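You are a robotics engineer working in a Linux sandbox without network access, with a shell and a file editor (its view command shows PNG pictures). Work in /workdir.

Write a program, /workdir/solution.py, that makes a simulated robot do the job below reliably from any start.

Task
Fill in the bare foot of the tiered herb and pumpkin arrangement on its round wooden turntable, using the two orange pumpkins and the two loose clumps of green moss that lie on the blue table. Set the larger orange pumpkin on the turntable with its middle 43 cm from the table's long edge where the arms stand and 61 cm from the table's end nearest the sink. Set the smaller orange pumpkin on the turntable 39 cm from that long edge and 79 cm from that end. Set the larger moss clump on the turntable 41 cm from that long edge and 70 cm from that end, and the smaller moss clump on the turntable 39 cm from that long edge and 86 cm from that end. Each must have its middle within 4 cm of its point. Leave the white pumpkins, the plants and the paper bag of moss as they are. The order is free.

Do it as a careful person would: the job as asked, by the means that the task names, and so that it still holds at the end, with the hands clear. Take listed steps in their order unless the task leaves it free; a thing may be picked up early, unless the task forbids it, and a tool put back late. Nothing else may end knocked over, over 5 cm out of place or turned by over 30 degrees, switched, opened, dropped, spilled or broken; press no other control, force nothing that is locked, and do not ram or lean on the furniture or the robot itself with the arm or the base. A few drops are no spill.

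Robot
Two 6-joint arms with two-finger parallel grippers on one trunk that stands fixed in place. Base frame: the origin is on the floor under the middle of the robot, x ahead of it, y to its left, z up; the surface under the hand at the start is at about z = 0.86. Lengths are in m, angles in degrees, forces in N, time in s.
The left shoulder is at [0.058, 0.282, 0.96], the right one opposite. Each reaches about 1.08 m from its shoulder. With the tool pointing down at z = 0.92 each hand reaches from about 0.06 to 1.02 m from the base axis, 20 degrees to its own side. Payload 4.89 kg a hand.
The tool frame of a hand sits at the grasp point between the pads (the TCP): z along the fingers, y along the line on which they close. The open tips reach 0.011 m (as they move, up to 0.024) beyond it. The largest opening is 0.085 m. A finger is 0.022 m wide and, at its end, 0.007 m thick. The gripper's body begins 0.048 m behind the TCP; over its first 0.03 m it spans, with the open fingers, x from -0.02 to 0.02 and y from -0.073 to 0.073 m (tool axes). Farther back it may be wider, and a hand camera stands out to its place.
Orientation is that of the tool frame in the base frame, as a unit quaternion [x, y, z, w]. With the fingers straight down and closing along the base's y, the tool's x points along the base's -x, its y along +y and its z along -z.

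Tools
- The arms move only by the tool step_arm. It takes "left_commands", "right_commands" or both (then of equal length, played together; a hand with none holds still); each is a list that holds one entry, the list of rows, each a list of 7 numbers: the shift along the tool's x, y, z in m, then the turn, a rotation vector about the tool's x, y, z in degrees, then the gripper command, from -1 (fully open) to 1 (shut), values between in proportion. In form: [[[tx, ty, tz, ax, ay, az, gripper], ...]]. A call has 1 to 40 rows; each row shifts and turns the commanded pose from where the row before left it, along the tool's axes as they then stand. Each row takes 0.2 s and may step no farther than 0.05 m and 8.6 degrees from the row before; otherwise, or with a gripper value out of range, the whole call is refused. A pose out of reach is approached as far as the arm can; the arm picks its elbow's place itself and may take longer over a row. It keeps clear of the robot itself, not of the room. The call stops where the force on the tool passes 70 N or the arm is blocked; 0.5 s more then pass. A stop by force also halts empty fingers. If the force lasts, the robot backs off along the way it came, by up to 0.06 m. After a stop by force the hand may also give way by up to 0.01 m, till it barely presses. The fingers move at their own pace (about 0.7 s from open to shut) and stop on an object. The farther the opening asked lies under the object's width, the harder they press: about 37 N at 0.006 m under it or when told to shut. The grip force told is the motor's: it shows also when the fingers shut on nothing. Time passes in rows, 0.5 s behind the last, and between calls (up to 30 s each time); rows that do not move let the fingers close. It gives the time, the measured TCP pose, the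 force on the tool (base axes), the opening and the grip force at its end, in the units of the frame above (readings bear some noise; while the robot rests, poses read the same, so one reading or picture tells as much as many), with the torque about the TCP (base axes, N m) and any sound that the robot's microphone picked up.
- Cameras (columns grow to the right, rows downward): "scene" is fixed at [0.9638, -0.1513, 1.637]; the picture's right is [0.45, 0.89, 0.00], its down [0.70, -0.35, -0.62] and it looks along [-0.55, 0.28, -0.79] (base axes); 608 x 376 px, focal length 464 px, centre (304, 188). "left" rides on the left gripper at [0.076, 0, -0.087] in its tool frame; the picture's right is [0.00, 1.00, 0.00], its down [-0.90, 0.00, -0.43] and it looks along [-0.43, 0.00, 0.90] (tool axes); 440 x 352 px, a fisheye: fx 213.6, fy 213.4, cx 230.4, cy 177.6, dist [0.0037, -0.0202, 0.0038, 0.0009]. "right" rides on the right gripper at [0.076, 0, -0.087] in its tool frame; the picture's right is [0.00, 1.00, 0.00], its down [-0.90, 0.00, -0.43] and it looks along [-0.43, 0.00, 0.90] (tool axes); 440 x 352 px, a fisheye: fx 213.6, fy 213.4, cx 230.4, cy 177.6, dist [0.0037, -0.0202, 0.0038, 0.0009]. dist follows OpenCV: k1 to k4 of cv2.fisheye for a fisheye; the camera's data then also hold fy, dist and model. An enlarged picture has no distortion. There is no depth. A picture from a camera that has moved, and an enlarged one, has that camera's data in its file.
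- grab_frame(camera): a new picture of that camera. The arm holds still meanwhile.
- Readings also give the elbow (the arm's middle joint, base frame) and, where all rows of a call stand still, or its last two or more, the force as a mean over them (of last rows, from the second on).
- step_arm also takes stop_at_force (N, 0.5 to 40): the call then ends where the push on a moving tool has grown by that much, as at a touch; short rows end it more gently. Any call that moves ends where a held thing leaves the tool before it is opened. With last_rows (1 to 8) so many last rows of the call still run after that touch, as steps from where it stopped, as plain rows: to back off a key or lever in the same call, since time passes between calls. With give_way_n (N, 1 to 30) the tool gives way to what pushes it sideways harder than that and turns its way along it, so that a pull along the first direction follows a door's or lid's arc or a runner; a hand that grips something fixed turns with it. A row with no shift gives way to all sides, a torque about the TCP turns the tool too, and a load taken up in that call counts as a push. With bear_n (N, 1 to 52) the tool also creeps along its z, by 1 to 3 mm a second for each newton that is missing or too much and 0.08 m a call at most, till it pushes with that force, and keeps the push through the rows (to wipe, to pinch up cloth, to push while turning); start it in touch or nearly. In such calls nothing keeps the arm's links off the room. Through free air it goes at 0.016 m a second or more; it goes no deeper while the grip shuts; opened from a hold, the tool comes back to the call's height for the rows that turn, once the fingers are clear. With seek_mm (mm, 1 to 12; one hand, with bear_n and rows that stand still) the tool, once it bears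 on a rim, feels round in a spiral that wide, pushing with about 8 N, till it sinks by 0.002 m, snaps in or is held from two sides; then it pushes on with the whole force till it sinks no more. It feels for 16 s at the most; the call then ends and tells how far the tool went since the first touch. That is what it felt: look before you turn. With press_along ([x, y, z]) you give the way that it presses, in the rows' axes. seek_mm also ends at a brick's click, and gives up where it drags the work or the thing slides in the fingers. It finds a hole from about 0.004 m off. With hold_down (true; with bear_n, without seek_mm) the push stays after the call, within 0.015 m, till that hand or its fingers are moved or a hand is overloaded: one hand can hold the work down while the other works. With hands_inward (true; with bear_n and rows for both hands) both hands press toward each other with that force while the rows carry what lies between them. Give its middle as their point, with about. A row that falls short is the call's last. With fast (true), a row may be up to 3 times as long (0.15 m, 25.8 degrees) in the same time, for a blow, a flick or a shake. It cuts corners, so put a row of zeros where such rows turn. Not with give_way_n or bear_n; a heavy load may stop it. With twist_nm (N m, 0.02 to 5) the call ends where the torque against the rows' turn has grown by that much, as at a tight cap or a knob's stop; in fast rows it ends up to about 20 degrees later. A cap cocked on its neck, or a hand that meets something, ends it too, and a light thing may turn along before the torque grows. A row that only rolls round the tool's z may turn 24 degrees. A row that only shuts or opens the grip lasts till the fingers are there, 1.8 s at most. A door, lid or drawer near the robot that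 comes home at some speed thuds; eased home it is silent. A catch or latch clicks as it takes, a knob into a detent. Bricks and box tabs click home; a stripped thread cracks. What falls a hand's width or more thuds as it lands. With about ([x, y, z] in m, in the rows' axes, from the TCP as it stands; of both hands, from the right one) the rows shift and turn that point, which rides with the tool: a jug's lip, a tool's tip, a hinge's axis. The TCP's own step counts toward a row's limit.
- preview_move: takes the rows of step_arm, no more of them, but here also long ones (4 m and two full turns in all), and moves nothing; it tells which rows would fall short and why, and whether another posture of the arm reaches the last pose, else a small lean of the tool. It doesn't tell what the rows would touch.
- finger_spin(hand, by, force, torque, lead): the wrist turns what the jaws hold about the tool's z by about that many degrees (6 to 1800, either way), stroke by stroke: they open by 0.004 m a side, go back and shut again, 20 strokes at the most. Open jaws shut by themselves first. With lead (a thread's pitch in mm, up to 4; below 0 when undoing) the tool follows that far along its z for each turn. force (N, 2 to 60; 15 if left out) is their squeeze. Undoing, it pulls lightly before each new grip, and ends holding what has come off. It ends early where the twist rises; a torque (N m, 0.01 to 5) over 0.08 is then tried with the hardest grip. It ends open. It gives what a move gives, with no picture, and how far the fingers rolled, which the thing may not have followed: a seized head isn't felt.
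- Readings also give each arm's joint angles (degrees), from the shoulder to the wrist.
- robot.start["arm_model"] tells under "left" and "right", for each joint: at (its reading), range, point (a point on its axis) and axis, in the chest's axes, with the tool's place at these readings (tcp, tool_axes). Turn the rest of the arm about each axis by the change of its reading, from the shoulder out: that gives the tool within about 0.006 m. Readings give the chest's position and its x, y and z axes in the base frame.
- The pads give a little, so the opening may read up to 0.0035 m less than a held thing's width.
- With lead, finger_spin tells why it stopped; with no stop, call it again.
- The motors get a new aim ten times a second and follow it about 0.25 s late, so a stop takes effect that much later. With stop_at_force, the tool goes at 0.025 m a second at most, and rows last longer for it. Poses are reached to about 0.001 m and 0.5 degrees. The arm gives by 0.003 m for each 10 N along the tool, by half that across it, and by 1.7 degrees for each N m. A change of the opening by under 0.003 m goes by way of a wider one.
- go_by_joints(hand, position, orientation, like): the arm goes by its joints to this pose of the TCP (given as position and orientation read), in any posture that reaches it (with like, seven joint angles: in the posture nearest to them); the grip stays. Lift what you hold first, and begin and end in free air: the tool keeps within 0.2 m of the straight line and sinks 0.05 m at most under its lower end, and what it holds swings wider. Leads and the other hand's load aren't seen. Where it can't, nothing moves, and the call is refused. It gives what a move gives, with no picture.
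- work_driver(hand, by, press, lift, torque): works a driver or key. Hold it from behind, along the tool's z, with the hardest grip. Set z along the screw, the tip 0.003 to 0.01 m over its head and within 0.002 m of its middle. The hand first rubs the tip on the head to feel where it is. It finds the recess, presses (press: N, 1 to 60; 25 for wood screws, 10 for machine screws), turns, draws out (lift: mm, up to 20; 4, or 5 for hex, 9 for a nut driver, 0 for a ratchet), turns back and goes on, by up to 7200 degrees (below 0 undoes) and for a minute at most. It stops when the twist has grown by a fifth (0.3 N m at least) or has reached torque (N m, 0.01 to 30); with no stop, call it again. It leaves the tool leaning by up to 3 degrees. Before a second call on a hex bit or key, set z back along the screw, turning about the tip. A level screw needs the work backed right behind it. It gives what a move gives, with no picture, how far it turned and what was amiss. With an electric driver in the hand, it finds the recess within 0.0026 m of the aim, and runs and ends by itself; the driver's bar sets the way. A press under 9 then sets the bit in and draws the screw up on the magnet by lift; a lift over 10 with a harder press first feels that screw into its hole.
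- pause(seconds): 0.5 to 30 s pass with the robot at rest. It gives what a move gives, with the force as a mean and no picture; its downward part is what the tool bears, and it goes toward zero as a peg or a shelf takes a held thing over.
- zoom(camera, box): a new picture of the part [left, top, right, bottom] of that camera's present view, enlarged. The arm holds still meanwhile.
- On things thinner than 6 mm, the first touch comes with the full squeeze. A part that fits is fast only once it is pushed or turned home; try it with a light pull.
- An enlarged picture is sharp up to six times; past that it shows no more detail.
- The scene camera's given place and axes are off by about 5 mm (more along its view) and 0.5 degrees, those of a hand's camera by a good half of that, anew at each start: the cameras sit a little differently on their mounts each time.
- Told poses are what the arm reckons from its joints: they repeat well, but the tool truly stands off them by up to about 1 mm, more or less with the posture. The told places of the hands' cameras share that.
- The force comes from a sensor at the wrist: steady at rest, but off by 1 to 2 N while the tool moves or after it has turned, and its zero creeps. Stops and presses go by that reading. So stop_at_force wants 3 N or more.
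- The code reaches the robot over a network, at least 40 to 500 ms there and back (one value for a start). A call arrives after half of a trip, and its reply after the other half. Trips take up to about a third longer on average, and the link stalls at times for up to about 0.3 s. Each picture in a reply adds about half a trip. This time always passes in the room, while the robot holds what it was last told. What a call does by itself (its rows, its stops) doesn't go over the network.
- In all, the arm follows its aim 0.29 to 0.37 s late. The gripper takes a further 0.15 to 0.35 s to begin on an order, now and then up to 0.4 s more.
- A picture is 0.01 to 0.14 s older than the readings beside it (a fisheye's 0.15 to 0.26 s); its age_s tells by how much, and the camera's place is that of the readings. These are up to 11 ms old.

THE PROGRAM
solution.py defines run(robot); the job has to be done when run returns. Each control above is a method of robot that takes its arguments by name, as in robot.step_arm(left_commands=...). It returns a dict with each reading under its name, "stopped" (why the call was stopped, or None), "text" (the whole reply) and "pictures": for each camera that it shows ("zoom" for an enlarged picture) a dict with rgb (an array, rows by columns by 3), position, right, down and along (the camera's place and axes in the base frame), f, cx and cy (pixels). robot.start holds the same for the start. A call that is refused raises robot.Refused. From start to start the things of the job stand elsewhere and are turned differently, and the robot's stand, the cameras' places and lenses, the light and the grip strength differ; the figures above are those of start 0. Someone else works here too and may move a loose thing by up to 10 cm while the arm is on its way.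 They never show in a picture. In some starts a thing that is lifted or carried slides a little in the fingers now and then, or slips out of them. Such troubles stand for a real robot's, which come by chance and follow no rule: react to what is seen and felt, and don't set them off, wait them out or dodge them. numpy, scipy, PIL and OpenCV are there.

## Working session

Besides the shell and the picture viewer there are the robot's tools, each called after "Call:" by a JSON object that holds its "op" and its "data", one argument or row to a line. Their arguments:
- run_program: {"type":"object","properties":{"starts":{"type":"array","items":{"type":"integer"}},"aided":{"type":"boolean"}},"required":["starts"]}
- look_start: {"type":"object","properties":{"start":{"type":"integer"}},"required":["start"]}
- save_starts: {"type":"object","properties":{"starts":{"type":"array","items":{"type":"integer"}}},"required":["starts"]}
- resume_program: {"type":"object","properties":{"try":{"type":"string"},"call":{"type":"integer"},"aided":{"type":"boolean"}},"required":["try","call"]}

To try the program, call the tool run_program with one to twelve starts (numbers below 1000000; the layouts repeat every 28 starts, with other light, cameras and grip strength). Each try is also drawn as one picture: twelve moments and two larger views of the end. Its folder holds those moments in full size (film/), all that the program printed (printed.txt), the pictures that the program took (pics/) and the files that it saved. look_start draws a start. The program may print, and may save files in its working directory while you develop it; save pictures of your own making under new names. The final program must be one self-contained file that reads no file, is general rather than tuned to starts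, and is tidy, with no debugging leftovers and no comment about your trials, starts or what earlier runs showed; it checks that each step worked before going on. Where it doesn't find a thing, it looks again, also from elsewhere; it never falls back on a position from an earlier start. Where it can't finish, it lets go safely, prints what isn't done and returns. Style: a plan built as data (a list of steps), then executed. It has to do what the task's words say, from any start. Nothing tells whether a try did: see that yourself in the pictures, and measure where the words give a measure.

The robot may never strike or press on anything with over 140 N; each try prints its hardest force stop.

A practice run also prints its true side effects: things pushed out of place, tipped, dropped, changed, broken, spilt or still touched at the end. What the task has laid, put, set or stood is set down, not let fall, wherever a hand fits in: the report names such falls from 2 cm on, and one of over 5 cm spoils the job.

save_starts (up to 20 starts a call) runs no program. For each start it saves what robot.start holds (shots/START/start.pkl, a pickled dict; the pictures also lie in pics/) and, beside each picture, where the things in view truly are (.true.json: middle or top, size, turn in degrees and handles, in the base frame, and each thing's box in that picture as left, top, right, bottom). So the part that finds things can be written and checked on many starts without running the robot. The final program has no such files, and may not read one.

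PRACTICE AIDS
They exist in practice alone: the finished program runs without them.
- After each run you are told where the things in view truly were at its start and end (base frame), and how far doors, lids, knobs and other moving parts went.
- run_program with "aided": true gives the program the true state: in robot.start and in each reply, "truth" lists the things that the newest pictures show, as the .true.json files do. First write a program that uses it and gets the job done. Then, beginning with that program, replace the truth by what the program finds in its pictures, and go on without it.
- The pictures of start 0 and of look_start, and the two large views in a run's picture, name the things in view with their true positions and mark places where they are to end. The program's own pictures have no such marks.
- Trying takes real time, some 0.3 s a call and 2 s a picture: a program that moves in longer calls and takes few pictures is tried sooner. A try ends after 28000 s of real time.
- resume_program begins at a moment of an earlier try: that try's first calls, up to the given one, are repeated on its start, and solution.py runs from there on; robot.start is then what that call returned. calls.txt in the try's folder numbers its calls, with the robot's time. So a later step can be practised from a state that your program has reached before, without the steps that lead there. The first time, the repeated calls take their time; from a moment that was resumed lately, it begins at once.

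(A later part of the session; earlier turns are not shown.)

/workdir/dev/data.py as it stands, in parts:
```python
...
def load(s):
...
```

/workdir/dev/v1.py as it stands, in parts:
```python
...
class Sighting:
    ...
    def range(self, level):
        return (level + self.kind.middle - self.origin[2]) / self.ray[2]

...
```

```bash
cd /workdir; ls; ls dev runs; wc -l dev/v1.py; cat dev/v1.py
```

```text
dev
pics
runs
sheet_left0.png
sheet_left1.png
sheet_right0.png
sheet_right1.png
sheet_scene0.png
sheet_scene1.png
shots
solution.py
start0
tab.py
v.png
dev:
base.py
col.py
data.py
perc.py
t1.py
t2.py
v1.py
view.py

runs:
002_start1
004_start0
005_start0
009_start0
010_start0
010_start1
010_start2
011_start10
011_start12
011_start15
011_start23
011_start27
714 dev/v1.py
"""Set two orange pumpkins and two moss clumps on the bare foot of the turntable.

The table's edges and the four things are found with the hand cameras. Each thing is
looked at again just before it is gripped, set down by touch and checked where it lies.
"""
from dataclasses import dataclass

import cv2
import numpy as np
from scipy.spatial.transform import Rotation

# ---------------------------------------------------------------- the room and the robot

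TABLE_Z = 0.86
DECK_Z = TABLE_Z + 0.05        # top of the turntable
HOVER_Z = DECK_Z + 0.10        # an empty hand passes over all loose things
CARRY_GAP = 0.03               # between a carried thing and the turntable
PLANTS_FROM_EDGE = 0.40        # looking hands stay this near to the table's long edge

SIDE = {"left": 1.0, "right": -1.0}
FULL_OPENING = 0.085
CAMERA_BACK = 0.076            # the hand camera rides this far behind the fingers
CAMERA_UP = 0.087
DOWN = Rotation.from_quat([0.0, 1.0, 0.0, 0.0])
PARKED = (0.33, 0.60, 1.15)    # y toward the hand's own side
LOOKOUTS = [                   # where both hands look from, until all is found
    {"left": (0.38, 0.36, 1.20), "right": (0.38, -0.36, 1.20)},
    {"left": (0.52, 0.55, 1.22), "right": (0.50, -0.08, 1.22)},
    {"left": (0.48, 0.10, 1.22), "right": (0.50, -0.55, 1.22)},
    {"left": (0.30, 0.22, 1.28), "right": (0.28, -0.62, 1.28)},
]

ATTEMPTS = 6                   # for each thing
AIM = 0.02                     # a thing farther than this from its point is set again
TOLERANCE = 0.04


@dataclass(frozen=True)
class Kind:
    """How a sort of thing looks and how it is held."""
    name: str
    hue: tuple          # degrees
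    saturation: float   # least median saturation
    width: tuple        # least and greatest
    middle: float       # height of its middle over its foot
    soft: bool


PUMPKIN = Kind("orange pumpkin", (8, 40), 0.69, (0.055, 0.092), 0.026, soft=False)
MOSS = Kind("moss clump", (48, 90), 0.78, (0.022, 0.068), 0.013, soft=True)
GRIP_HEIGHT = 0.027            # of the TCP over a thing's foot; shut tips just clear the ground

# The low moss goes first, so that no pumpkin stands in the fingers' way.
PLAN = [
    {"do": "find_table"},
    {"do": "find_pair", "kind": PUMPKIN},
    {"do": "find_pair", "kind": MOSS},
    {"do": "put", "name": "larger moss clump", "from_edge": 0.41, "from_end": 0.70},
    {"do": "put", "name": "smaller moss clump", "from_edge": 0.39, "from_end": 0.86},
    {"do": "put", "name": "larger orange pumpkin", "from_edge": 0.43, "from_end": 0.61},
    {"do": "put", "name": "smaller orange pumpkin", "from_edge": 0.39, "from_end": 0.79},
    {"do": "inspect"},
]


class Trouble(Exception):
    """A step did not work."""


def distance(a, b):
    """Distance of two points seen from above."""
    return float(np.hypot(a[0] - b[0], a[1] - b[1]))


def heading(degrees):
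    return np.array([np.cos(np.radians(degrees)), np.sin(np.radians(degrees))])


# ---------------------------------------------------------------- seeing

@dataclass
class Sighting:
    """A blob of a thing's colour: the ray through its middle and the angles that it spans."""
    kind: Kind
    origin: np.ndarray
    ray: np.ndarray
    spans: np.ndarray   # short and long
    whole: bool

    def range(self, level):
        return (level + self.kind.middle - self.origin[2]) / self.ray[2]

    def middle(self, level):
        return self.origin + self.ray * self.range(level)

    def widths(self, level):
        return self.spans * self.range(level)

    def miss(self, point):
        return float(np.linalg.norm(np.cross(point - self.origin, self.ray)))

    def fits(self, level):
        return self.kind.width[0] < self.widths(level)[1] < self.kind.width[1]


class View:
    """A picture with its camera's geometry."""

    def __init__(self, picture):
        self.rgb = np.ascontiguousarray(picture["rgb"], dtype=np.uint8)
        self.origin = np.array(picture["position"], float)
        self.axes = np.array([picture["right"], picture["down"], picture["along"]], float)
        self.focal = np.array([picture["f"], picture.get("fy", picture["f"])], float)
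        self.centre = np.array([picture["cx"], picture["cy"]], float)
        self.fisheye = picture.get("model") == "fisheye"
        self.angles = np.linspace(0.0, 1.45, 600)
        if self.fisheye:
            self.radii = self.angles * np.polyval([*picture["dist"][::-1], 1.0], self.angles ** 2)
        else:
            self.radii = np.tan(self.angles)

    def project(self, points):
        local = (np.asarray(points, float) - self.origin) @ self.axes.T
        off = np.maximum(np.hypot(local[..., 0], local[..., 1]), 1e-9)
        radius = np.interp(np.arctan2(off, local[..., 2]), self.angles, self.radii)
        return local[..., :2] * (radius / off)[..., None] * self.focal + self.centre

    def rays(self, pixels):
        flat = (np.asarray(pixels, float) - self.centre) / self.focal
        radius = np.maximum(np.hypot(flat[..., 0], flat[..., 1]), 1e-9)
        angle = np.interp(radius, self.radii, self.angles)
        side = flat * (np.sin(angle) / radius)[..., None]
        return np.concatenate([side, np.cos(angle)[..., None]], -1) @ self.axes

    def shows(self, pixels):
        """Which pixels lie in the picture, inside the lens's circle and above the fingers."""
        size = np.array(self.rgb.shape[1::-1])
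        inside = np.all((pixels >= 1) & (pixels <= size - 2), -1)
        if self.fisheye:
            flat = (pixels - self.centre) / self.focal
            inside &= (np.linalg.norm(flat, axis=-1) < 1.02) & (flat[..., 1] < 0.12)
        return inside

    def top_view(self, xs, ys, z):
        """The colours on a level grid, and which of its cells the picture shows."""
        grid = np.stack([*np.meshgrid(xs, ys, indexing="ij"), np.full((len(xs), len(ys)), z)], -1)
        pixels = self.project(grid).astype(np.float32)
        rgb = cv2.remap(self.rgb, pixels[..., 0], pixels[..., 1], cv2.INTER_LINEAR)
        return cv2.GaussianBlur(rgb.astype(np.float32), (0, 0), 1.0), self.shows(pixels)

    def sightings(self, kind):
        """The compact, strongly coloured blobs that could be things of this kind."""
        smooth = cv2.GaussianBlur(self.rgb.astype(np.float32) / 255, (0, 0), 0.7)
        hue, saturation, value = cv2.split(cv2.cvtColor(smooth, cv2.COLOR_RGB2HSV))
        mask = (hue > kind.hue[0]) & (hue < kind.hue[1]) & (saturation > 0.62) & (value > 0.09)
        cleaned = mask.astype(np.uint8)
        for operation in (cv2.MORPH_CLOSE, cv2.MORPH_OPEN):
            cleaned = cv2.morphologyEx(cleaned, operation, np.ones((3, 3), np.uint8))
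        found = []
        for contour in cv2.findContours(cleaned, cv2.RETR_EXTERNAL, cv2.CHAIN_APPROX_NONE)[0]:
            hull = cv2.convexHull(contour)
            if cv2.contourArea(contour) < max(30.0, 0.8 * cv2.contourArea(hull)):
                continue
            inside = cv2.drawContours(np.zeros_like(cleaned), [contour], -1, 1, -1) > 0
            if np.median(saturation[inside & mask]) < kind.saturation:
                continue
            sighting = self._sighting(kind, hull[:, 0].astype(float))
            if sighting.ray[2] < -0.35 and sighting.spans[0] > 0.5 * sighting.spans[1]:
                found.append(sighting)
        return found

    def _sighting(self, kind, outline):
        """Fit an ellipse to an outline as it looks when it is faced squarely."""
        outward = outline - outline.mean(0)
        rays = self.rays(outline + 0.5 * outward / np.linalg.norm(outward, axis=1, keepdims=True))
        axis = rays.mean(0) / np.linalg.norm(rays.mean(0))
        first = np.cross(axis, self.axes[1])
        first /= np.linalg.norm(first)
        plane = np.array([first, np.cross(axis, first)])
        scale = 1000.0
        m = cv2.moments((scale * rays @ plane.T / (rays @ axis)[:, None]).astype(np.float32))
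        ray = axis + np.array([m["m10"], m["m01"]]) / m["m00"] / scale @ plane
        spread = np.array([[m["mu20"], m["mu11"]], [m["mu11"], m["mu02"]]]) / m["m00"]
        spans = 4 * np.sqrt(np.abs(np.linalg.eigvalsh(spread))) / scale
        return Sighting(kind, self.origin, ray / np.linalg.norm(ray), spans, bool(self.shows(outline).all()))


def blueness(rgb):
    """A measure of colour that shadows hardly change and a colour cast only shifts."""
    return np.log((rgb[..., 2] + 5) / (rgb[..., 0] + 5))


def edge_points(view, axis):
    """Points where, going along +x (axis 0) or +y (axis 1), the blue table top begins."""
    xs, ys = np.arange(0.05, 0.75, 0.003), np.arange(-1.0, 0.85, 0.003)
    rgb, shown = view.top_view(xs, ys, TABLE_Z)
    blue, light = blueness(rgb), rgb.mean(-1)
    core = shown & (np.hypot(xs[:, None] - 0.45, ys[None, :] - 0.5 * view.origin[1]) < 0.25)
    if core.sum() < 500:
        return np.zeros((0, 2))
    blue -= np.median(blue[core])
    table = (np.abs(blue) < 0.16) & (light > 0.45 * np.median(light[core]))
    if axis == 1:
        blue, table, shown = blue.T, table.T, shown.T

    def ahead(image, *cells):
        return np.mean([np.roll(image, -cell, 0) for cell in cells], 0)

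    outside, inside = range(-6, -2), range(3, 19)
    edge = ((ahead(shown, outside[0], inside[-1]) == 1) & (ahead(table, *inside) > 0.8)
            & (ahead(blue, *outside) < -0.1) & (ahead(blue, 3) - ahead(blue, -3) > 0.1))
    edge[:-outside[0]] = edge[-inside[-1]:] = False
    slope = np.where(edge, ahead(blue, 1) - ahead(blue, -1), 0)
    lines = np.flatnonzero(slope.max(0) > 0)
    cells = slope.argmax(0)[lines]
    return np.c_[xs[cells], ys[lines]] if axis == 0 else np.c_[xs[lines], ys[cells]]


def points_in_line(points, normals):
    """The largest set of points that lie on a line with one of these normals."""
    best = points[:0]
    for normal in normals if len(points) else ():
        order = np.argsort(points @ normal)
        offsets = points[order] @ normal
        counts = np.searchsorted(offsets, offsets + 0.012) - np.arange(len(offsets))
        if counts.max() > len(best):
            best = points[order[counts.argmax():][:counts.max()]]
    return best


@dataclass
class Table:
    """The table's corner between the arms' long edge and the sink's end, on the robot's right."""
    corner: np.ndarray
    yaw: float

    def point(self, from_edge, from_end):
        return self.corner + from_edge * heading(self.yaw) + from_end * heading(self.yaw + 90)

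    def measures(self, point):
        offset = point[:2] - self.corner
        return offset @ heading(self.yaw), offset @ heading(self.yaw + 90)

    @staticmethod
    def seen_in(views):
        edge, end = (np.vstack([edge_points(view, axis) for view in views]) for axis in (0, 1))
        edge = points_in_line(edge, [heading(angle) for angle in np.arange(-20, 20.1, 0.5)])
        if len(edge) < 120 or np.ptp(edge[:, 1]) < 0.5:
            return None
        yaw = -np.degrees(np.arctan(np.polyfit(edge[:, 1], edge[:, 0], 1)[0]))
        across, along = heading(yaw), heading(yaw + 90)
        end = points_in_line(end, [along])
        if len(end) < 40 or abs(np.median(end @ along) - np.percentile(edge @ along, 3)) > 0.12:
            return None
        return Table(np.median(edge @ across) * across + np.median(end @ along) * along, yaw)


def clutter_around(view, thing):
    """Points near a thing that differ in colour from the ground that it lies on."""
    steps = np.arange(-0.09, 0.091, 0.003)
    xs, ys = thing.middle[0] + steps, thing.middle[1] + steps
    rgb, shown = view.top_view(xs, ys, thing.middle[2])
    around = shown & (np.hypot(*np.meshgrid(steps, steps)) > thing.width / 2 + 0.01)
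    if not around.any():
        return np.zeros((0, 2))
    blue, light = blueness(rgb), rgb.mean(-1)
    odd = (np.abs(blue - np.median(blue[around])) > 0.2) | (light < 0.35 * np.median(light[around]))
    rows, columns = np.nonzero(odd & around)
    return np.c_[xs[rows], ys[columns]]


def roomiest_yaw(centre, clutter, usual, failed=()):
    """The turn of the hand, near the usual one, that keeps its open fingers off the clutter."""
    def cost(yaw):
        across, along = np.abs((clutter - centre[:2]) @ np.array([heading(yaw), heading(yaw + 90)]).T).T
        repeats = sum(abs(yaw - other) < 25 for other in failed)
        return np.count_nonzero((across < 0.022) & (along < 0.075)) + 0.3 * abs(yaw - usual) + 30 * repeats

    return min(usual + np.arange(-90.0, 91.0, 15.0), key=cost)


# ---------------------------------------------------------------- moving

class Hands:
    """The two arms, moved to base-frame poses with the fingers pointing down."""

    def __init__(self, robot):
        self.robot = robot
        self.readings = robot.start
        self.openings = dict.fromkeys(SIDE, FULL_OPENING)
        chest = np.array(robot.start["chest position"])
        self.bases = {hand: chest + robot.start["arm_model"][hand]["point"][0] for hand in SIDE}

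    def position(self, hand):
        return np.array(self.readings[f"{hand}_position"], float)

    def orientation(self, hand):
        return Rotation.from_quat(self.readings[f"{hand}_orientation"])

    def yaw(self, hand):
        return float(np.degrees((self.orientation(hand) * DOWN.inv()).as_rotvec()[2]))

    def reach(self, hand, z):
        """How far from its base the arm holds the tool upright at this height."""
        wrist_height = z + 0.242 - self.bases[hand][2]
        return float(np.hypot(np.sqrt(0.808 ** 2 - wrist_height ** 2) + 0.1, 0.127))

    def reaches(self, hand, point, z):
        return 0.245 < distance(point, self.bases[hand]) < self.reach(hand, z)

    def within_reach(self, hand, point):
        """The nearest point at the same height that the hand reaches."""
        offset = np.array(point[:2]) - self.bases[hand][:2]
        radius = np.clip(np.linalg.norm(offset), 0.25, self.reach(hand, point[2]))
        return np.array([*(self.bases[hand][:2] + offset * radius / np.linalg.norm(offset)), point[2]])

    def move_all(self, goals, stride=0.04, **options):
        """Move hands on straight lines to {hand: (position, yaw)}; tell why they stopped early."""
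        legs = {}
        for hand, (position, yaw) in goals.items():
            turn = self.orientation(hand).inv() * Rotation.from_euler("z", yaw, degrees=True) * DOWN
            legs[hand] = np.asarray(position, float) - self.position(hand), turn.as_rotvec(degrees=True)
        count = max(max(np.linalg.norm(shift) / stride, np.linalg.norm(turn) / 8) for shift, turn in legs.values())
        count = int(np.clip(np.ceil(count), 1, 40))
        for hand, (shift, turn) in legs.items():
< truncated lines 365-467 >
...]:
            places = self.candidates(self.look_out(lookout) if lookout else self.overviews, kind)[:4]
            if len(places) < 2:
                continue
            # Where one camera can measure both, its errors drop out of the comparison.
            common = [hand for hand in SIDE if all(self.hands.reaches(hand, p, 1.2) for p in places[:2])]
            pair = []
            for place in places:
                thing = self.measure(common[0] if common else self.nearest_hand(place), kind, place)
                if thing and all(distance(thing.middle, other.middle) > 0.03 for other in pair):
                    pair.append(thing)
                if len(pair) == 2:
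                    smaller, larger = sorted(pair, key=lambda thing: thing.width)
                    self.things.update({f"smaller {kind.name}": smaller, f"larger {kind.name}": larger})
                    print(kind.name, common, "larger", larger.middle.round(4), round(larger.width, 4), "smaller", smaller.middle.round(4), round(smaller.width, 4))
                    return
        raise Trouble(f"two {kind.name}s were not found")

    def put(self, name, from_edge, from_end):
        if name not in self.things:
            raise Trouble(f"the {name} was not found")
        self.things[name].goal = self.table.point(from_edge, from_end)
        self.bring_to_goal(name)

    def inspect(self):
        """Look at everything once more, and set again what has moved since."""
        placed = {name: thing for name, thing in self.things.items() if thing.near_goal(TOLERANCE)}
        for _ in range(3 if placed else 0):
            centre = np.mean([thing.goal for thing in placed.values()], 0)
            hand = self.nearest_hand(centre)
            self.hands.take_turn(hand)
            view = self.look_from(hand, [*centre, DECK_Z + 0.22])
            moved = []
            for name, thing in placed.items():
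                sighting = self.recognise(view, thing)
                if sighting and distance(sighting.middle(DECK_Z), thing.goal) < AIM + 0.005:
                    thing.middle = sighting.middle(DECK_Z)
                else:
                    moved.append(name)
            if not moved:
                return
            for name in moved:
                self.bring_to_goal(name)

    # ------------------------------------------------------------ finding things

    def nearest_hand(self, point):
        return min(SIDE, key=lambda hand: distance(point, self.hands.bases[hand]))

    def look_out(self, lookout):
        for hand in SIDE:
            self.hands.rise(hand, HOVER_Z)
        self.hands.move_all({hand: (position, 0.0) for hand, position in lookout.items()})
        return [self.hands.look(camera) for camera in (*SIDE, "scene")]

    def look_from(self, hand, position):
        """A picture from as near to this tool position as the plants and the reach allow."""
        beyond = max(0.0, self.table.measures(np.array(position))[0] - PLANTS_FROM_EDGE)
        position = np.array(position) - [*(beyond * heading(self.table.yaw)), 0.0]
        self.hands.move(hand, self.hands.within_reach(hand, position), self.table.yaw)
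        return self.hands.look(hand)

    def candidates(self, views, kind):
        """Places in front of the plants where such a thing shows, those seen most often first."""
        groups = []
        for view in views:
            for sighting in view.sightings(kind):
                place = sighting.middle(TABLE_Z)
                from_edge, from_end = self.table.measures(place)
                if (sighting.fits(TABLE_Z) or sighting.fits(DECK_Z)) and -0.02 < from_edge < 0.6 and from_end > -0.02:
                    group = next((group for group in groups if distance(group[0], place) < 0.045), None)
                    if group:
                        group.append(place)
                    else:
                        groups.append([place])
        return [group[0] for group in sorted(groups, key=len, reverse=True)]

    def measure(self, hand, kind, place):
        """Measure a thing on the table from straight above; None if there is none."""
        self.hands.take_turn(hand)
        for _ in range(4):
            view = self.look_from(hand, [place[0] + CAMERA_BACK, place[1], TABLE_Z + 0.27])
            seen = [s for s in view.sightings(kind) if s.fits(TABLE_Z) and s.miss(place) < 0.14]
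            if not seen:
                return None
            before, place = place, min(seen, key=lambda s: s.miss(place)).middle(TABLE_Z)
            if distance(place, before) < 0.03:
                for sighting in self.hands.look_closely(hand, view, place, 0.07).sightings(kind):
                    if sighting.whole and sighting.fits(TABLE_Z) and sighting.miss(place) < 0.01:
                        return Thing(kind, place, float(np.sqrt(sighting.widths(TABLE_Z).prod())))
        return None

    def twin(self, thing):
        return next(other for other in self.things.values() if other.kind is thing.kind and other is not thing)

    def recognise(self, view, thing):
        """The sighting nearest to where the thing was, leaving out its twin."""
        twin = self.twin(thing)
        seen = [s for s in view.sightings(thing.kind)
                if (s.fits(TABLE_Z) or s.fits(DECK_Z)) and s.miss(thing.middle) < 0.16
                and s.miss(twin.middle) > min(0.035, s.miss(thing.middle))]
        return min(seen, key=lambda s: s.miss(thing.middle), default=None)

    def locate(self, thing):
        """Fix its place, and whether it is on the table or the turntable, from two sides."""
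        for _ in range(3):
            hand = self.nearest_hand(thing.middle)
            self.hands.take_turn(hand)
            sightings = []
            for aside in (0.09 * SIDE[hand], 0.0):
                view = self.look_from(hand, [thing.middle[0] + 0.06, thing.middle[1] + aside, HOVER_Z + 0.06])
                sightings.append(self.recognise(view, thing))
            first, second = sightings
            if not second:
                return None
            gaps = {level: first.miss(second.middle(level)) if first else np.inf for level in (TABLE_Z, DECK_Z)}
            level = min(gaps, key=gaps.get)
            before, thing.middle = thing.middle, second.middle(level)
            print("  locate", hand, thing.middle.round(4), {k: round(v, 4) for k, v in gaps.items()}, second.widths(level).round(4))
            if gaps[level] < 0.008 and distance(thing.middle, before) < 0.04:
                return view
        return None

    def search(self, thing):
        """Locate a thing, if need be after looking over the whole table; give a view of it."""
        thing.lost = False
        last, view = thing.middle, self.locate(thing)
        for lookout in [] if view else LOOKOUTS:
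            places = [place for place in self.candidates(self.look_out(lookout), thing.kind)
                      if distance(place, self.twin(thing).middle) > 0.06]
            for place in sorted(places, key=lambda place: distance(place, last))[:2]:
                thing.middle = place
                view = self.locate(thing)
                if view:
                    return view
        if not view:
            thing.middle, thing.lost = last, True
            raise Trouble("it is nowhere to be seen")
        return view

    # ------------------------------------------------------------ moving things

    def bring_to_goal(self, name):
        thing = self.things[name]
        failed_yaws = []
        for _ in range(ATTEMPTS):
            try:
                view = self.search(thing)
                if thing.near_goal(AIM):
                    return
                hand, target, level = self.route(thing)
                yaw = roomiest_yaw(thing.middle, clutter_around(view, thing), self.table.yaw, failed_yaws)
                print(" ", name, hand, "yaw", round(yaw), "t", self.hands.readings["time_s"])
                self.pick_up(hand, thing, yaw, failed_yaws)
                self.set_down(hand, thing, target, level)
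                if thing.near_goal(AIM):
                    return
            except Trouble as trouble:
                print(f"{name}: {trouble}")
                self.let_go()
                if thing.lost:
                    break
        raise Trouble(f"the {name} could not be set at its point")

    def route(self, thing):
        """Which hand takes the thing, and where to: its goal, or a spot for the other hand."""
        def able(point):
            return [hand for hand in SIDE if self.hands.reaches(hand, point, DECK_Z + GRIP_HEIGHT + CARRY_GAP)]

        takers = sorted(able(thing.middle), key=lambda hand: distance(thing.middle, self.hands.bases[hand]))
        if not takers:
            raise Trouble("it is out of reach")
        for hand in takers:
            if hand in able(thing.goal):
                return hand, thing.goal, DECK_Z
        others = [other.middle for other in self.things.values() if other is not thing]
        spots = [self.table.point(from_edge, from_end)
                 for from_edge in (0.12, 0.2) for from_end in np.arange(0.3, 1.0, 0.04)]
        spots = [spot for spot in spots if len(able(spot)) == 2]
        if not spots or not able(thing.goal):
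            raise Trouble("its point is out of reach")
        return takers[0], max(spots, key=lambda spot: min(distance(spot, other) for other in others)), TABLE_Z

    def pick_up(self, hand, thing, yaw, failed_yaws):
        hands = self.hands
        hands.take_turn(hand)
        hands.move(hand, hands.within_reach(hand, [*thing.middle[:2], HOVER_Z]), yaw)
        hands.set_opening(hand, self.clear_opening(thing))
        hands.move(hand, [*thing.middle[:2], thing.level + 0.085], yaw)
        sighting = self.recognise(hands.look(hand), thing)
        if not sighting:
            raise Trouble("it is no longer under the hand")
        before, thing.middle = thing.middle, sighting.middle(thing.level)
        print("  hover", thing.middle.round(4))
        if distance(thing.middle, before) > 0.015:
            raise Trouble("it has moved")

        grip = np.array([*thing.middle[:2], thing.level + GRIP_HEIGHT])
        hands.move(hand, [*grip[:2], thing.level + 0.075], yaw)
        if hands.lower(hand, grip, yaw, force=6) and hands.position(hand)[2] > grip[2] + 0.006:
            failed_yaws.append(yaw)
            raise Trouble("the fingers met something on the way down")
        sighting = self.recognise(hands.look(hand), thing)
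        if not sighting or sighting.miss(thing.middle) > 0.015:
            raise Trouble("it is not between the fingers")
        print("  low", sighting.middle(thing.level).round(4), hands.position(hand))
        hands.set_opening(hand, 0.28 * thing.width if thing.kind.soft else 0.0)
        print("  grip", hands.readings[f"{hand}_width"], hands.readings[f"{hand}_grasp_force"], hands.readings[f"{hand}_wrist_force"])
        if not hands.holds(hand, thing.kind):
            failed_yaws.append(yaw)
            raise Trouble("the fingers did not get hold of it")

    @staticmethod
    def clear_opening(thing):
        return min(FULL_OPENING, thing.width + 0.025)

    def carry(self, hand, thing, position, yaw):
        """Move a held thing, keeping track of where it would land."""
        try:
            self.hands.move(hand, position, yaw, stride=0.025)
        finally:
            thing.middle = np.array([*self.hands.position(hand)[:2], TABLE_Z + thing.kind.middle])
            print("  carry", self.hands.position(hand), self.hands.readings[f"{hand}_width"], self.hands.readings[f"{hand}_grasp_force"], self.hands.readings["time_s"])
        if not self.hands.holds(hand, thing.kind):
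            raise Trouble("it slipped out of the fingers")

    def set_down(self, hand, thing, target, level):
        """Carry the thing in from the front, lower it till it rests, let go and look at it."""
        hands = self.hands
        tall = [other.outline() for other in self.things.values() if other is not thing and not other.kind.soft]
        yaw = roomiest_yaw(target, np.vstack([np.zeros((0, 2)), *tall]), self.table.yaw)
        height = DECK_Z + GRIP_HEIGHT + CARRY_GAP
        front = target - (0.11 * heading(self.table.yaw) if level == DECK_Z else 0.0)
        self.carry(hand, thing, [*hands.position(hand)[:2], height], hands.yaw(hand))
        self.carry(hand, thing, [*front, height], yaw)
        self.carry(hand, thing, [*target, height], yaw)

        resting = level + GRIP_HEIGHT
        touched = hands.lower(hand, [*target, resting - 0.02], yaw, force=4)
        print("  touch", hands.position(hand), hands.readings[f"{hand}_width"], hands.readings[f"{hand}_grasp_force"], hands.readings[f"{hand}_wrist_force"])
        if touched and hands.position(hand)[2] > resting + 0.008 and hands.holds(hand, thing.kind):
            touched = hands.lower(hand, [*target, resting - 0.02], yaw, force=4)
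            print("  touch again", hands.position(hand), hands.readings["stopped"])
        thing.middle = np.array([*target, level + thing.kind.middle])
        if not touched:
            raise Trouble("nothing bears it at its point")
        hands.set_opening(hand, self.clear_opening(thing))
        hands.rise(hand, HOVER_Z + 0.02)
        sighting = self.recognise(hands.look(hand), thing)
        if not sighting:
            thing.middle[2] = TABLE_Z + thing.kind.middle
            raise Trouble("it is not where it was set down")
        thing.middle = sighting.middle(level)
        print("  placed", thing.middle.round(4), (thing.middle[:2] - target).round(4), sighting.widths(level).round(4))

    def let_go(self):
        """Set down whatever is still held, open the fingers and lift the hands clear."""
        hands = self.hands
        for hand in SIDE:
            if hands.holds(hand, MOSS):
                hands.lower(hand, [*hands.position(hand)[:2], TABLE_Z + 0.015], hands.yaw(hand), force=4)
                hands.set_opening(hand, FULL_OPENING)
            hands.rise(hand, HOVER_Z)
            if hands.openings[hand] < FULL_OPENING:
                hands.set_opening(hand, FULL_OPENING)

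    def report(self):
        for name in (step["name"] for step in PLAN if step["do"] == "put"):
            thing = self.things.get(name)
            if thing and thing.near_goal(TOLERANCE):
                print(f"Done: the {name} is {100 * distance(thing.middle, thing.goal):.1f} cm from its point.")
            else:
                print(f"Not done: the {name} is not at its point on the turntable.")


def run(robot):
    job = Job(robot)
    for step in PLAN:
        try:
            getattr(job, step["do"])(**{key: value for key, value in step.items() if key != "do"})
        except (Trouble, robot.Refused) as trouble:
            print(f"Step '{step['do']}' failed: {trouble}")
            job.let_go()
            if job.table is None:
                break
    job.hands.park(*SIDE)
    job.report()
```

```bash
cd /workdir; diff dev/v1.py solution.py
```

```text
714a715,739
> 
> def goto(H,hand,p,R):
>     turn=(H.orientation(hand).inv()*R).as_rotvec(degrees=True); shift=np.array(p)-H.position(hand)
>     n=int(np.ceil(max(np.linalg.norm(shift)/0.04,np.linalg.norm(turn)/8,1)))
>     fr=H.orientation(hand)*Rotation.from_rotvec(np.outer(np.arange(n)/n,turn),degrees=True)
>     H.readings=H.robot.step_arm(**{hand+'_commands':[[[*s.tolist(),*(turn/n).tolist(),-1] for s in fr.inv().apply(shift/n)]]})
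>     if np.linalg.norm(H.position(hand)-p)>0.01: print('short',p,H.position(hand),H.readings['stopped'])
> def run(robot):
>     job=Job(robot); H=job.hands
>     job.find_table()
>     places=sorted(job.candidates(job.overviews,PUMPKIN)[:2],key=lambda p:p[1])
>     for hand in SIDE:
>         H.take_turn(hand); out=''
>         for name,place in zip('Pp',places):
>             for dx,dy in ((0.05,0.30),(-0.05,0.40)):
>                 p=H.within_reach(hand,[max(place[0]+dx,0.36),place[1]+SIDE[hand]*dy,1.0])
>                 goto(H,hand,p,Rotation.from_euler('x',-SIDE[hand]*35,degrees=True)*DOWN)
>                 v=H.look(hand)
>                 s=min(v.sightings(PUMPKIN),key=lambda s:s.miss(place))
>                 z=H.look_closely(hand,v,s.middle(TABLE_Z),0.07)
>                 s=min(z.sightings(PUMPKIN),key=lambda s:s.miss(place))
>                 sh,w=s.widths(TABLE_Z); ct=-s.ray[2]; c=np.sqrt((sh**2-(w*ct)**2)/(1-ct**2))
>                 out+=f' | {name} th{np.degrees(np.arccos(ct)):.0f} w{w*1e3:.1f} s{sh*1e3:.1f} c{c*1e3:.1f}'
>         print(hand,out)
>     H.park(*SIDE)
```

```bash
cd /workdir; cp dev/v1.py solution.py; sed -n 340,472p dev/v1.py
```

```text
        if here[2] < z - 0.005:
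            self.move_all({hand: (self.within_reach(hand, [*here[:2], z]), self.yaw(hand))})

    def lower(self, hand, position, yaw, force):
        """Go down slowly; tell whether something stopped the hand."""
        return bool(self.move_all({hand: (position, yaw)}, stride=0.005, stop_at_force=force))

    def set_opening(self, hand, opening):
        self.openings[hand] = opening
        self.readings = self.robot.step_arm(**{f"{hand}_commands": [[[0.0] * 6 + [self._grip(hand)]]]})

    def _grip(self, hand):
        return float(np.clip(1 - 2 * self.openings[hand] / FULL_OPENING, -1, 1))

    def holds(self, hand, kind):
        width, force = self.readings[f"{hand}_width"], self.readings[f"{hand}_grasp_force"]
        return (width > 0.004 and force > 1.2) if kind.soft else (width > 0.04 and force > 5)

    def park(self, *hands):
        goals = {hand: (np.array(PARKED) * [1, SIDE[hand], 1], 0.0) for hand in hands}
        if any(np.linalg.norm(self.position(hand) - goals[hand][0]) > 0.02 for hand in hands):
            for hand in hands:
                self.rise(hand, HOVER_Z)
            self.move_all(goals)

    def take_turn(self, hand):
        """Get the other hand out of the way, and this one up."""
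        self.park(*(other for other in SIDE if other != hand))
        self.rise(hand, HOVER_Z)

    def look(self, camera):
        return View(self.robot.grab_frame(camera=camera)["pictures"][camera])

    def look_closely(self, camera, view, point, radius):
        """An enlarged picture of a ball round a point of the camera's present view."""
        half = view.focal[0] * radius / np.linalg.norm(point - view.origin)
        centre = np.clip(view.project(point), half, np.array(view.rgb.shape[1::-1]) - half)
        box = [int(value) for value in (*(centre - half), *(centre + half))]
        return View(self.robot.zoom(camera=camera, box=box)["pictures"]["zoom"])


# ---------------------------------------------------------------- the job

@dataclass(eq=False)
class Thing:
    kind: Kind
    middle: np.ndarray          # where it was last seen
    width: float
    goal: np.ndarray = None
    lost: bool = False

    @property
    def level(self):
        return self.middle[2] - self.kind.middle

    def near_goal(self, limit):
        on_deck = abs(self.level - DECK_Z) < 0.01
        return self.goal is not None and not self.lost and on_deck and distance(self.middle, self.goal) < limit

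    def outline(self):
        """Points that cover it, seen from above."""
        steps = np.arange(-self.width / 2, self.width / 2, 0.003)
        grid = np.stack(np.meshgrid(steps, steps), -1).reshape(-1, 2)
        return self.middle[:2] + grid[np.linalg.norm(grid, axis=1) < self.width / 2]


class Job:
    def __init__(self, robot):
        self.hands = Hands(robot)
        self.table = None
        self.things = {}
        self.overviews = []

    # ------------------------------------------------------------ steps of the plan

    def find_table(self):
        views = []
        for lookout in LOOKOUTS:
            self.overviews = self.look_out(lookout)
            views += [view for view in self.overviews if view.fisheye]
            self.table = Table.seen_in(views)
            if self.table:
                print("table", self.table)
                return
        raise Trouble("the table's edges were not found")

    def find_pair(self, kind):
        """Find the two things of a kind on the table and tell the larger from the smaller."""
        for lookout in [None, *LOOKOUTS[1:], LOOKOUTS[0]]:
            places = self.candidates(self.look_out(lookout) if lookout else self.overviews, kind)[:4]
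            if len(places) < 2:
                continue
            # Where one camera can measure both, its errors drop out of the comparison.
            common = [hand for hand in SIDE if all(self.hands.reaches(hand, p, 1.2) for p in places[:2])]
            pair = []
            for place in places:
                thing = self.measure(common[0] if common else self.nearest_hand(place), kind, place)
                if thing and all(distance(thing.middle, other.middle) > 0.03 for other in pair):
                    pair.append(thing)
                if len(pair) == 2:
                    smaller, larger = sorted(pair, key=lambda thing: thing.width)
                    self.things.update({f"smaller {kind.name}": smaller, f"larger {kind.name}": larger})
                    print(kind.name, common, "larger", larger.middle.round(4), round(larger.width, 4), "smaller", smaller.middle.round(4), round(smaller.width, 4))
                    return
        raise Trouble(f"two {kind.name}s were not found")

    def put(self, name, from_edge, from_end):
        if name not in self.things:
            raise Trouble(f"the {name} was not found")
        self.things[name].goal = self.table.point(from_edge, from_end)
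        self.bring_to_goal(name)

    def inspect(self):
        """Look at everything once more, and set again what has moved since."""
        placed = {name: thing for name, thing in self.things.items() if thing.near_goal(TOLERANCE)}
        for _ in range(3 if placed else 0):
            centre = np.mean([thing.goal for thing in placed.values()], 0)
            hand = self.nearest_hand(centre)
            self.hands.take_turn(hand)
            view = self.look_from(hand, [*centre, DECK_Z + 0.22])
            moved = []
            for name, thing in placed.items():
                sighting = self.recognise(view, thing)
                if sighting and distance(sighting.middle(DECK_Z), thing.goal) < AIM + 0.005:
                    thing.middle = sighting.middle(DECK_Z)
                else:
                    moved.append(name)
            if not moved:
                return
            for name in moved:
                self.bring_to_goal(name)

    # ------------------------------------------------------------ finding things
```

View /workdir/start0/pics/000_scene.png

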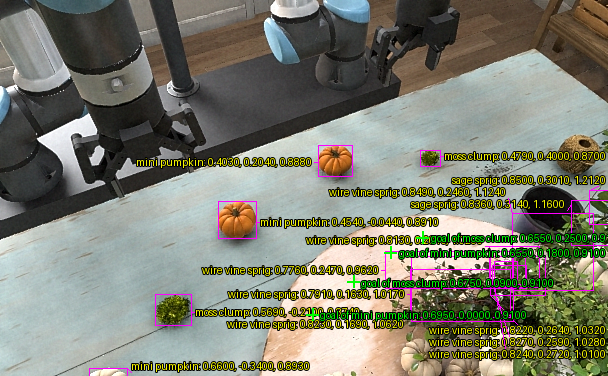

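```bash
cd /workdir; sed -n 312,342p dev/v1.py; cat dev/data.py; python3 - <<'E'
import sys; sys.path.insert(0,'dev')
from data import load
import numpy as np
for s in range(28):
    st,T=load(s)
    print(s, {k:(np.round(v,3).tolist() if not isinstance(v,dict) else v) for k,v in T.items()})
E
```

```text
        """The nearest point at the same height that the hand reaches."""
        offset = np.array(point[:2]) - self.bases[hand][:2]
        radius = np.clip(np.linalg.norm(offset), 0.25, self.reach(hand, point[2]))
        return np.array([*(self.bases[hand][:2] + offset * radius / np.linalg.norm(offset)), point[2]])

    def move_all(self, goals, stride=0.04, **options):
        """Move hands on straight lines to {hand: (position, yaw)}; tell why they stopped early."""
        legs = {}
        for hand, (position, yaw) in goals.items():
            turn = self.orientation(hand).inv() * Rotation.from_euler("z", yaw, degrees=True) * DOWN
            legs[hand] = np.asarray(position, float) - self.position(hand), turn.as_rotvec(degrees=True)
        count = max(max(np.linalg.norm(shift) / stride, np.linalg.norm(turn) / 8) for shift, turn in legs.values())
        count = int(np.clip(np.ceil(count), 1, 40))
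        for hand, (shift, turn) in legs.items():
            frames = self.orientation(hand) * Rotation.from_rotvec(
                np.outer(np.arange(count) / count, turn), degrees=True)
            options[f"{hand}_commands"] = [[[*step.tolist(), *(turn / count).tolist(), self._grip(hand)]
                                            for step in frames.inv().apply(shift / count)]]
        self.readings = self.robot.step_arm(**options)
        return self.readings["stopped"]

    def move(self, hand, position, yaw, stride=0.04):
        stopped = self.move_all({hand: (position, yaw)}, stride)
        if stopped or np.linalg.norm(self.position(hand) - position) > 0.015:
            raise Trouble(f"the {hand} hand did not get through ({stopped or 'out of reach'})")

    def rise(self, hand, z):
        here = self.position(hand)
        if here[2] < z - 0.005:
            self.move_all({hand: (self.within_reach(hand, [*here[:2], z]), self.yaw(hand))})

import json,pickle,numpy as np,glob
def load(s):
    st=pickle.load(open(f'/workdir/shots/{s}/start.pkl','rb'))
    things={}
    for c in ['scene','left','right']:
        for t in json.load(open(f'/workdir/shots/{s}/pics/000_{c}.true.json'))['things']:
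            if 'sprig' in t['name']: continue
            things[(t['name'],tuple(t.get('centre',t.get('top'))))]=t
    T={}
    for (n,c),t in things.items():
        if n=='turntable front': T['corner']=np.array(c[:2])-[0.41,0.73]
        if n=='moss clump': T['M' if t['top_z']>0.885 else 'm']=np.array(c)
        if n=='mini pumpkin' and c[2]<0.9 and t['size']==[0.071,0.072,0.062]: T['P']=np.array(c)
        if n=='mini pumpkin' and c[2]<0.9 and t['size']==[0.072,0.072,0.057]: T['p']=np.array(c)
    return st,T
0 {'P': [0.454, -0.044, 0.891], 'corner': [0.265, -0.61], 'p': [0.403, 0.204, 0.888], 'M': [0.569, -0.21, 0.874], 'm': [0.479, 0.4, 0.87]}
1 {'P': [0.385, -0.197, 0.891], 'corner': [0.265, -0.61], 'p': [0.301, 0.229, 0.888], 'M': [0.569, -0.21, 0.874], 'm': [0.479, 0.4, 0.87]}
2 {'P': [0.588, 0.001, 0.891], 'corner': [0.315, -0.56], 'p': [0.53, 0.241, 0.888], 'M': [0.619, -0.16, 0.874], 'm': [0.529, 0.45, 0.87]}
3 {'P': [0.563, 0.001, 0.891], 'corner': [0.315, -0.56], 'p': [0.416, 0.219, 0.888], 'M': [0.619, -0.16, 0.874], 'm': [0.529, 0.45, 0.87]}
4 {'P': [0.619, -0.049, 0.891], 'corner': [0.315, -0.61], 'p': [0.424, 0.177, 0.888], 'M': [0.619, -0.21, 0.874], 'm': [0.529, 0.4, 0.87]}
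5 {'P': [0.403, 0.07, 0.891], 'corner': [0.265, -0.56], 'p': [0.307, 0.281, 0.888], 'M': [0.569, -0.16, 0.874], 'm': [0.479, 0.45, 0.87]}
6 {'P': [0.46, -0.014, 0.891], 'corner': [0.215, -0.61], 'p': [0.288, 0.166, 0.888], 'M': [0.519, -0.21, 0.874], 'm': [0.429, 0.4, 0.87]}
7 {'P': [0.508, 0.051, 0.891], 'corner': [0.215, -0.51], 'p': [0.434, 0.324, 0.888], 'M': [0.519, -0.11, 0.874], 'm': [0.429, 0.5, 0.87]}
8 {'P': [0.34, 0.001, 0.891], 'corner': [0.265, -0.56], 'p': [0.31, 0.251, 0.888], 'M': [0.569, -0.16, 0.874], 'm': [0.479, 0.45, 0.87]}
9 {'P': [0.481, 0.001, 0.891], 'corner': [0.215, -0.56], 'p': [0.461, 0.223, 0.888], 'M': [0.519, -0.16, 0.874], 'm': [0.429, 0.45, 0.87]}
10 {'P': [0.312, -0.11, 0.891], 'corner': [0.215, -0.56], 'p': [0.28, 0.258, 0.888], 'M': [0.519, -0.16, 0.874], 'm': [0.429, 0.45, 0.87]}
11 {'P': [0.477, -0.01, 0.891], 'corner': [0.265, -0.51], 'p': [0.352, 0.293, 0.888], 'M': [0.569, -0.11, 0.874], 'm': [0.479, 0.5, 0.87]}
12 {'P': [0.411, -0.016, 0.891], 'corner': [0.265, -0.56], 'p': [0.379, 0.263, 0.888], 'M': [0.569, -0.16, 0.874], 'm': [0.479, 0.45, 0.87]}
13 {'P': [0.518, -0.006, 0.891], 'corner': [0.265, -0.56], 'p': [0.337, 0.238, 0.888], 'M': [0.569, -0.16, 0.874], 'm': [0.479, 0.45, 0.87]}
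14 {'P': [0.503, 0.001, 0.891], 'corner': [0.315, -0.56], 'p': [0.487, 0.225, 0.888], 'M': [0.619, -0.16, 0.874], 'm': [0.529, 0.45, 0.87]}
15 {'P': [0.416, -0.054, 0.891], 'corner': [0.265, -0.61], 'p': [0.349, 0.192, 0.888], 'M': [0.569, -0.21, 0.874], 'm': [0.479, 0.4, 0.87]}
16 {'P': [0.537, 0.001, 0.891], 'corner': [0.215, -0.56], 'p': [0.449, 0.231, 0.888], 'M': [0.519, -0.16, 0.874], 'm': [0.429, 0.45, 0.87]}
17 {'P': [0.41, 0.035, 0.891], 'corner': [0.265, -0.56], 'p': [0.345, 0.218, 0.888], 'M': [0.569, -0.16, 0.874], 'm': [0.479, 0.45, 0.87]}
18 {'P': [0.397, -0.185, 0.891], 'corner': [0.215, -0.61], 'p': [0.26, 0.226, 0.888], 'M': [0.519, -0.21, 0.874], 'm': [0.429, 0.4, 0.87]}
19 {'P': [0.512, 0.001, 0.891], 'corner': [0.265, -0.56], 'p': [0.393, 0.275, 0.888], 'M': [0.569, -0.16, 0.874], 'm': [0.479, 0.45, 0.87]}
20 {'P': [0.489, -0.123, 0.891], 'corner': [0.265, -0.56], 'p': [0.379, 0.251, 0.888], 'M': [0.569, -0.16, 0.874], 'm': [0.479, 0.45, 0.87]}
21 {'P': [0.472, -0.034, 0.891], 'corner': [0.265, -0.56], 'p': [0.322, 0.253, 0.888], 'M': [0.569, -0.16, 0.874], 'm': [0.479, 0.45, 0.87]}
22 {'P': [0.484, -0.087, 0.891], 'corner': [0.265, -0.51], 'p': [0.39, 0.331, 0.888], 'M': [0.569, -0.11, 0.874], 'm': [0.479, 0.5, 0.87]}
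23 {'P': [0.406, 0.086, 0.891], 'corner': [0.315, -0.51], 'p': [0.384, 0.311, 0.888], 'M': [0.619, -0.11, 0.874], 'm': [0.529, 0.5, 0.87]}
24 {'P': [0.503, -0.148, 0.891], 'corner': [0.265, -0.61], 'p': [0.457, 0.209, 0.888], 'M': [0.569, -0.21, 0.874], 'm': [0.479, 0.4, 0.87]}
25 {'P': [0.528, 0.051, 0.891], 'corner': [0.215, -0.51], 'p': [0.347, 0.291, 0.888], 'M': [0.519, -0.11, 0.874], 'm': [0.429, 0.5, 0.87]}
26 {'P': [0.481, -0.019, 0.891], 'corner': [0.265, -0.61], 'p': [0.306, 0.17, 0.888], 'M': [0.569, -0.21, 0.874], 'm': [0.479, 0.4, 0.87]}
27 {'P': [0.369, 0.119, 0.891], 'corner': [0.215, -0.51], 'p': [0.315, 0.319, 0.888], 'M': [0.519, -0.11, 0.874], 'm': [0.429, 0.5, 0.87]}
```

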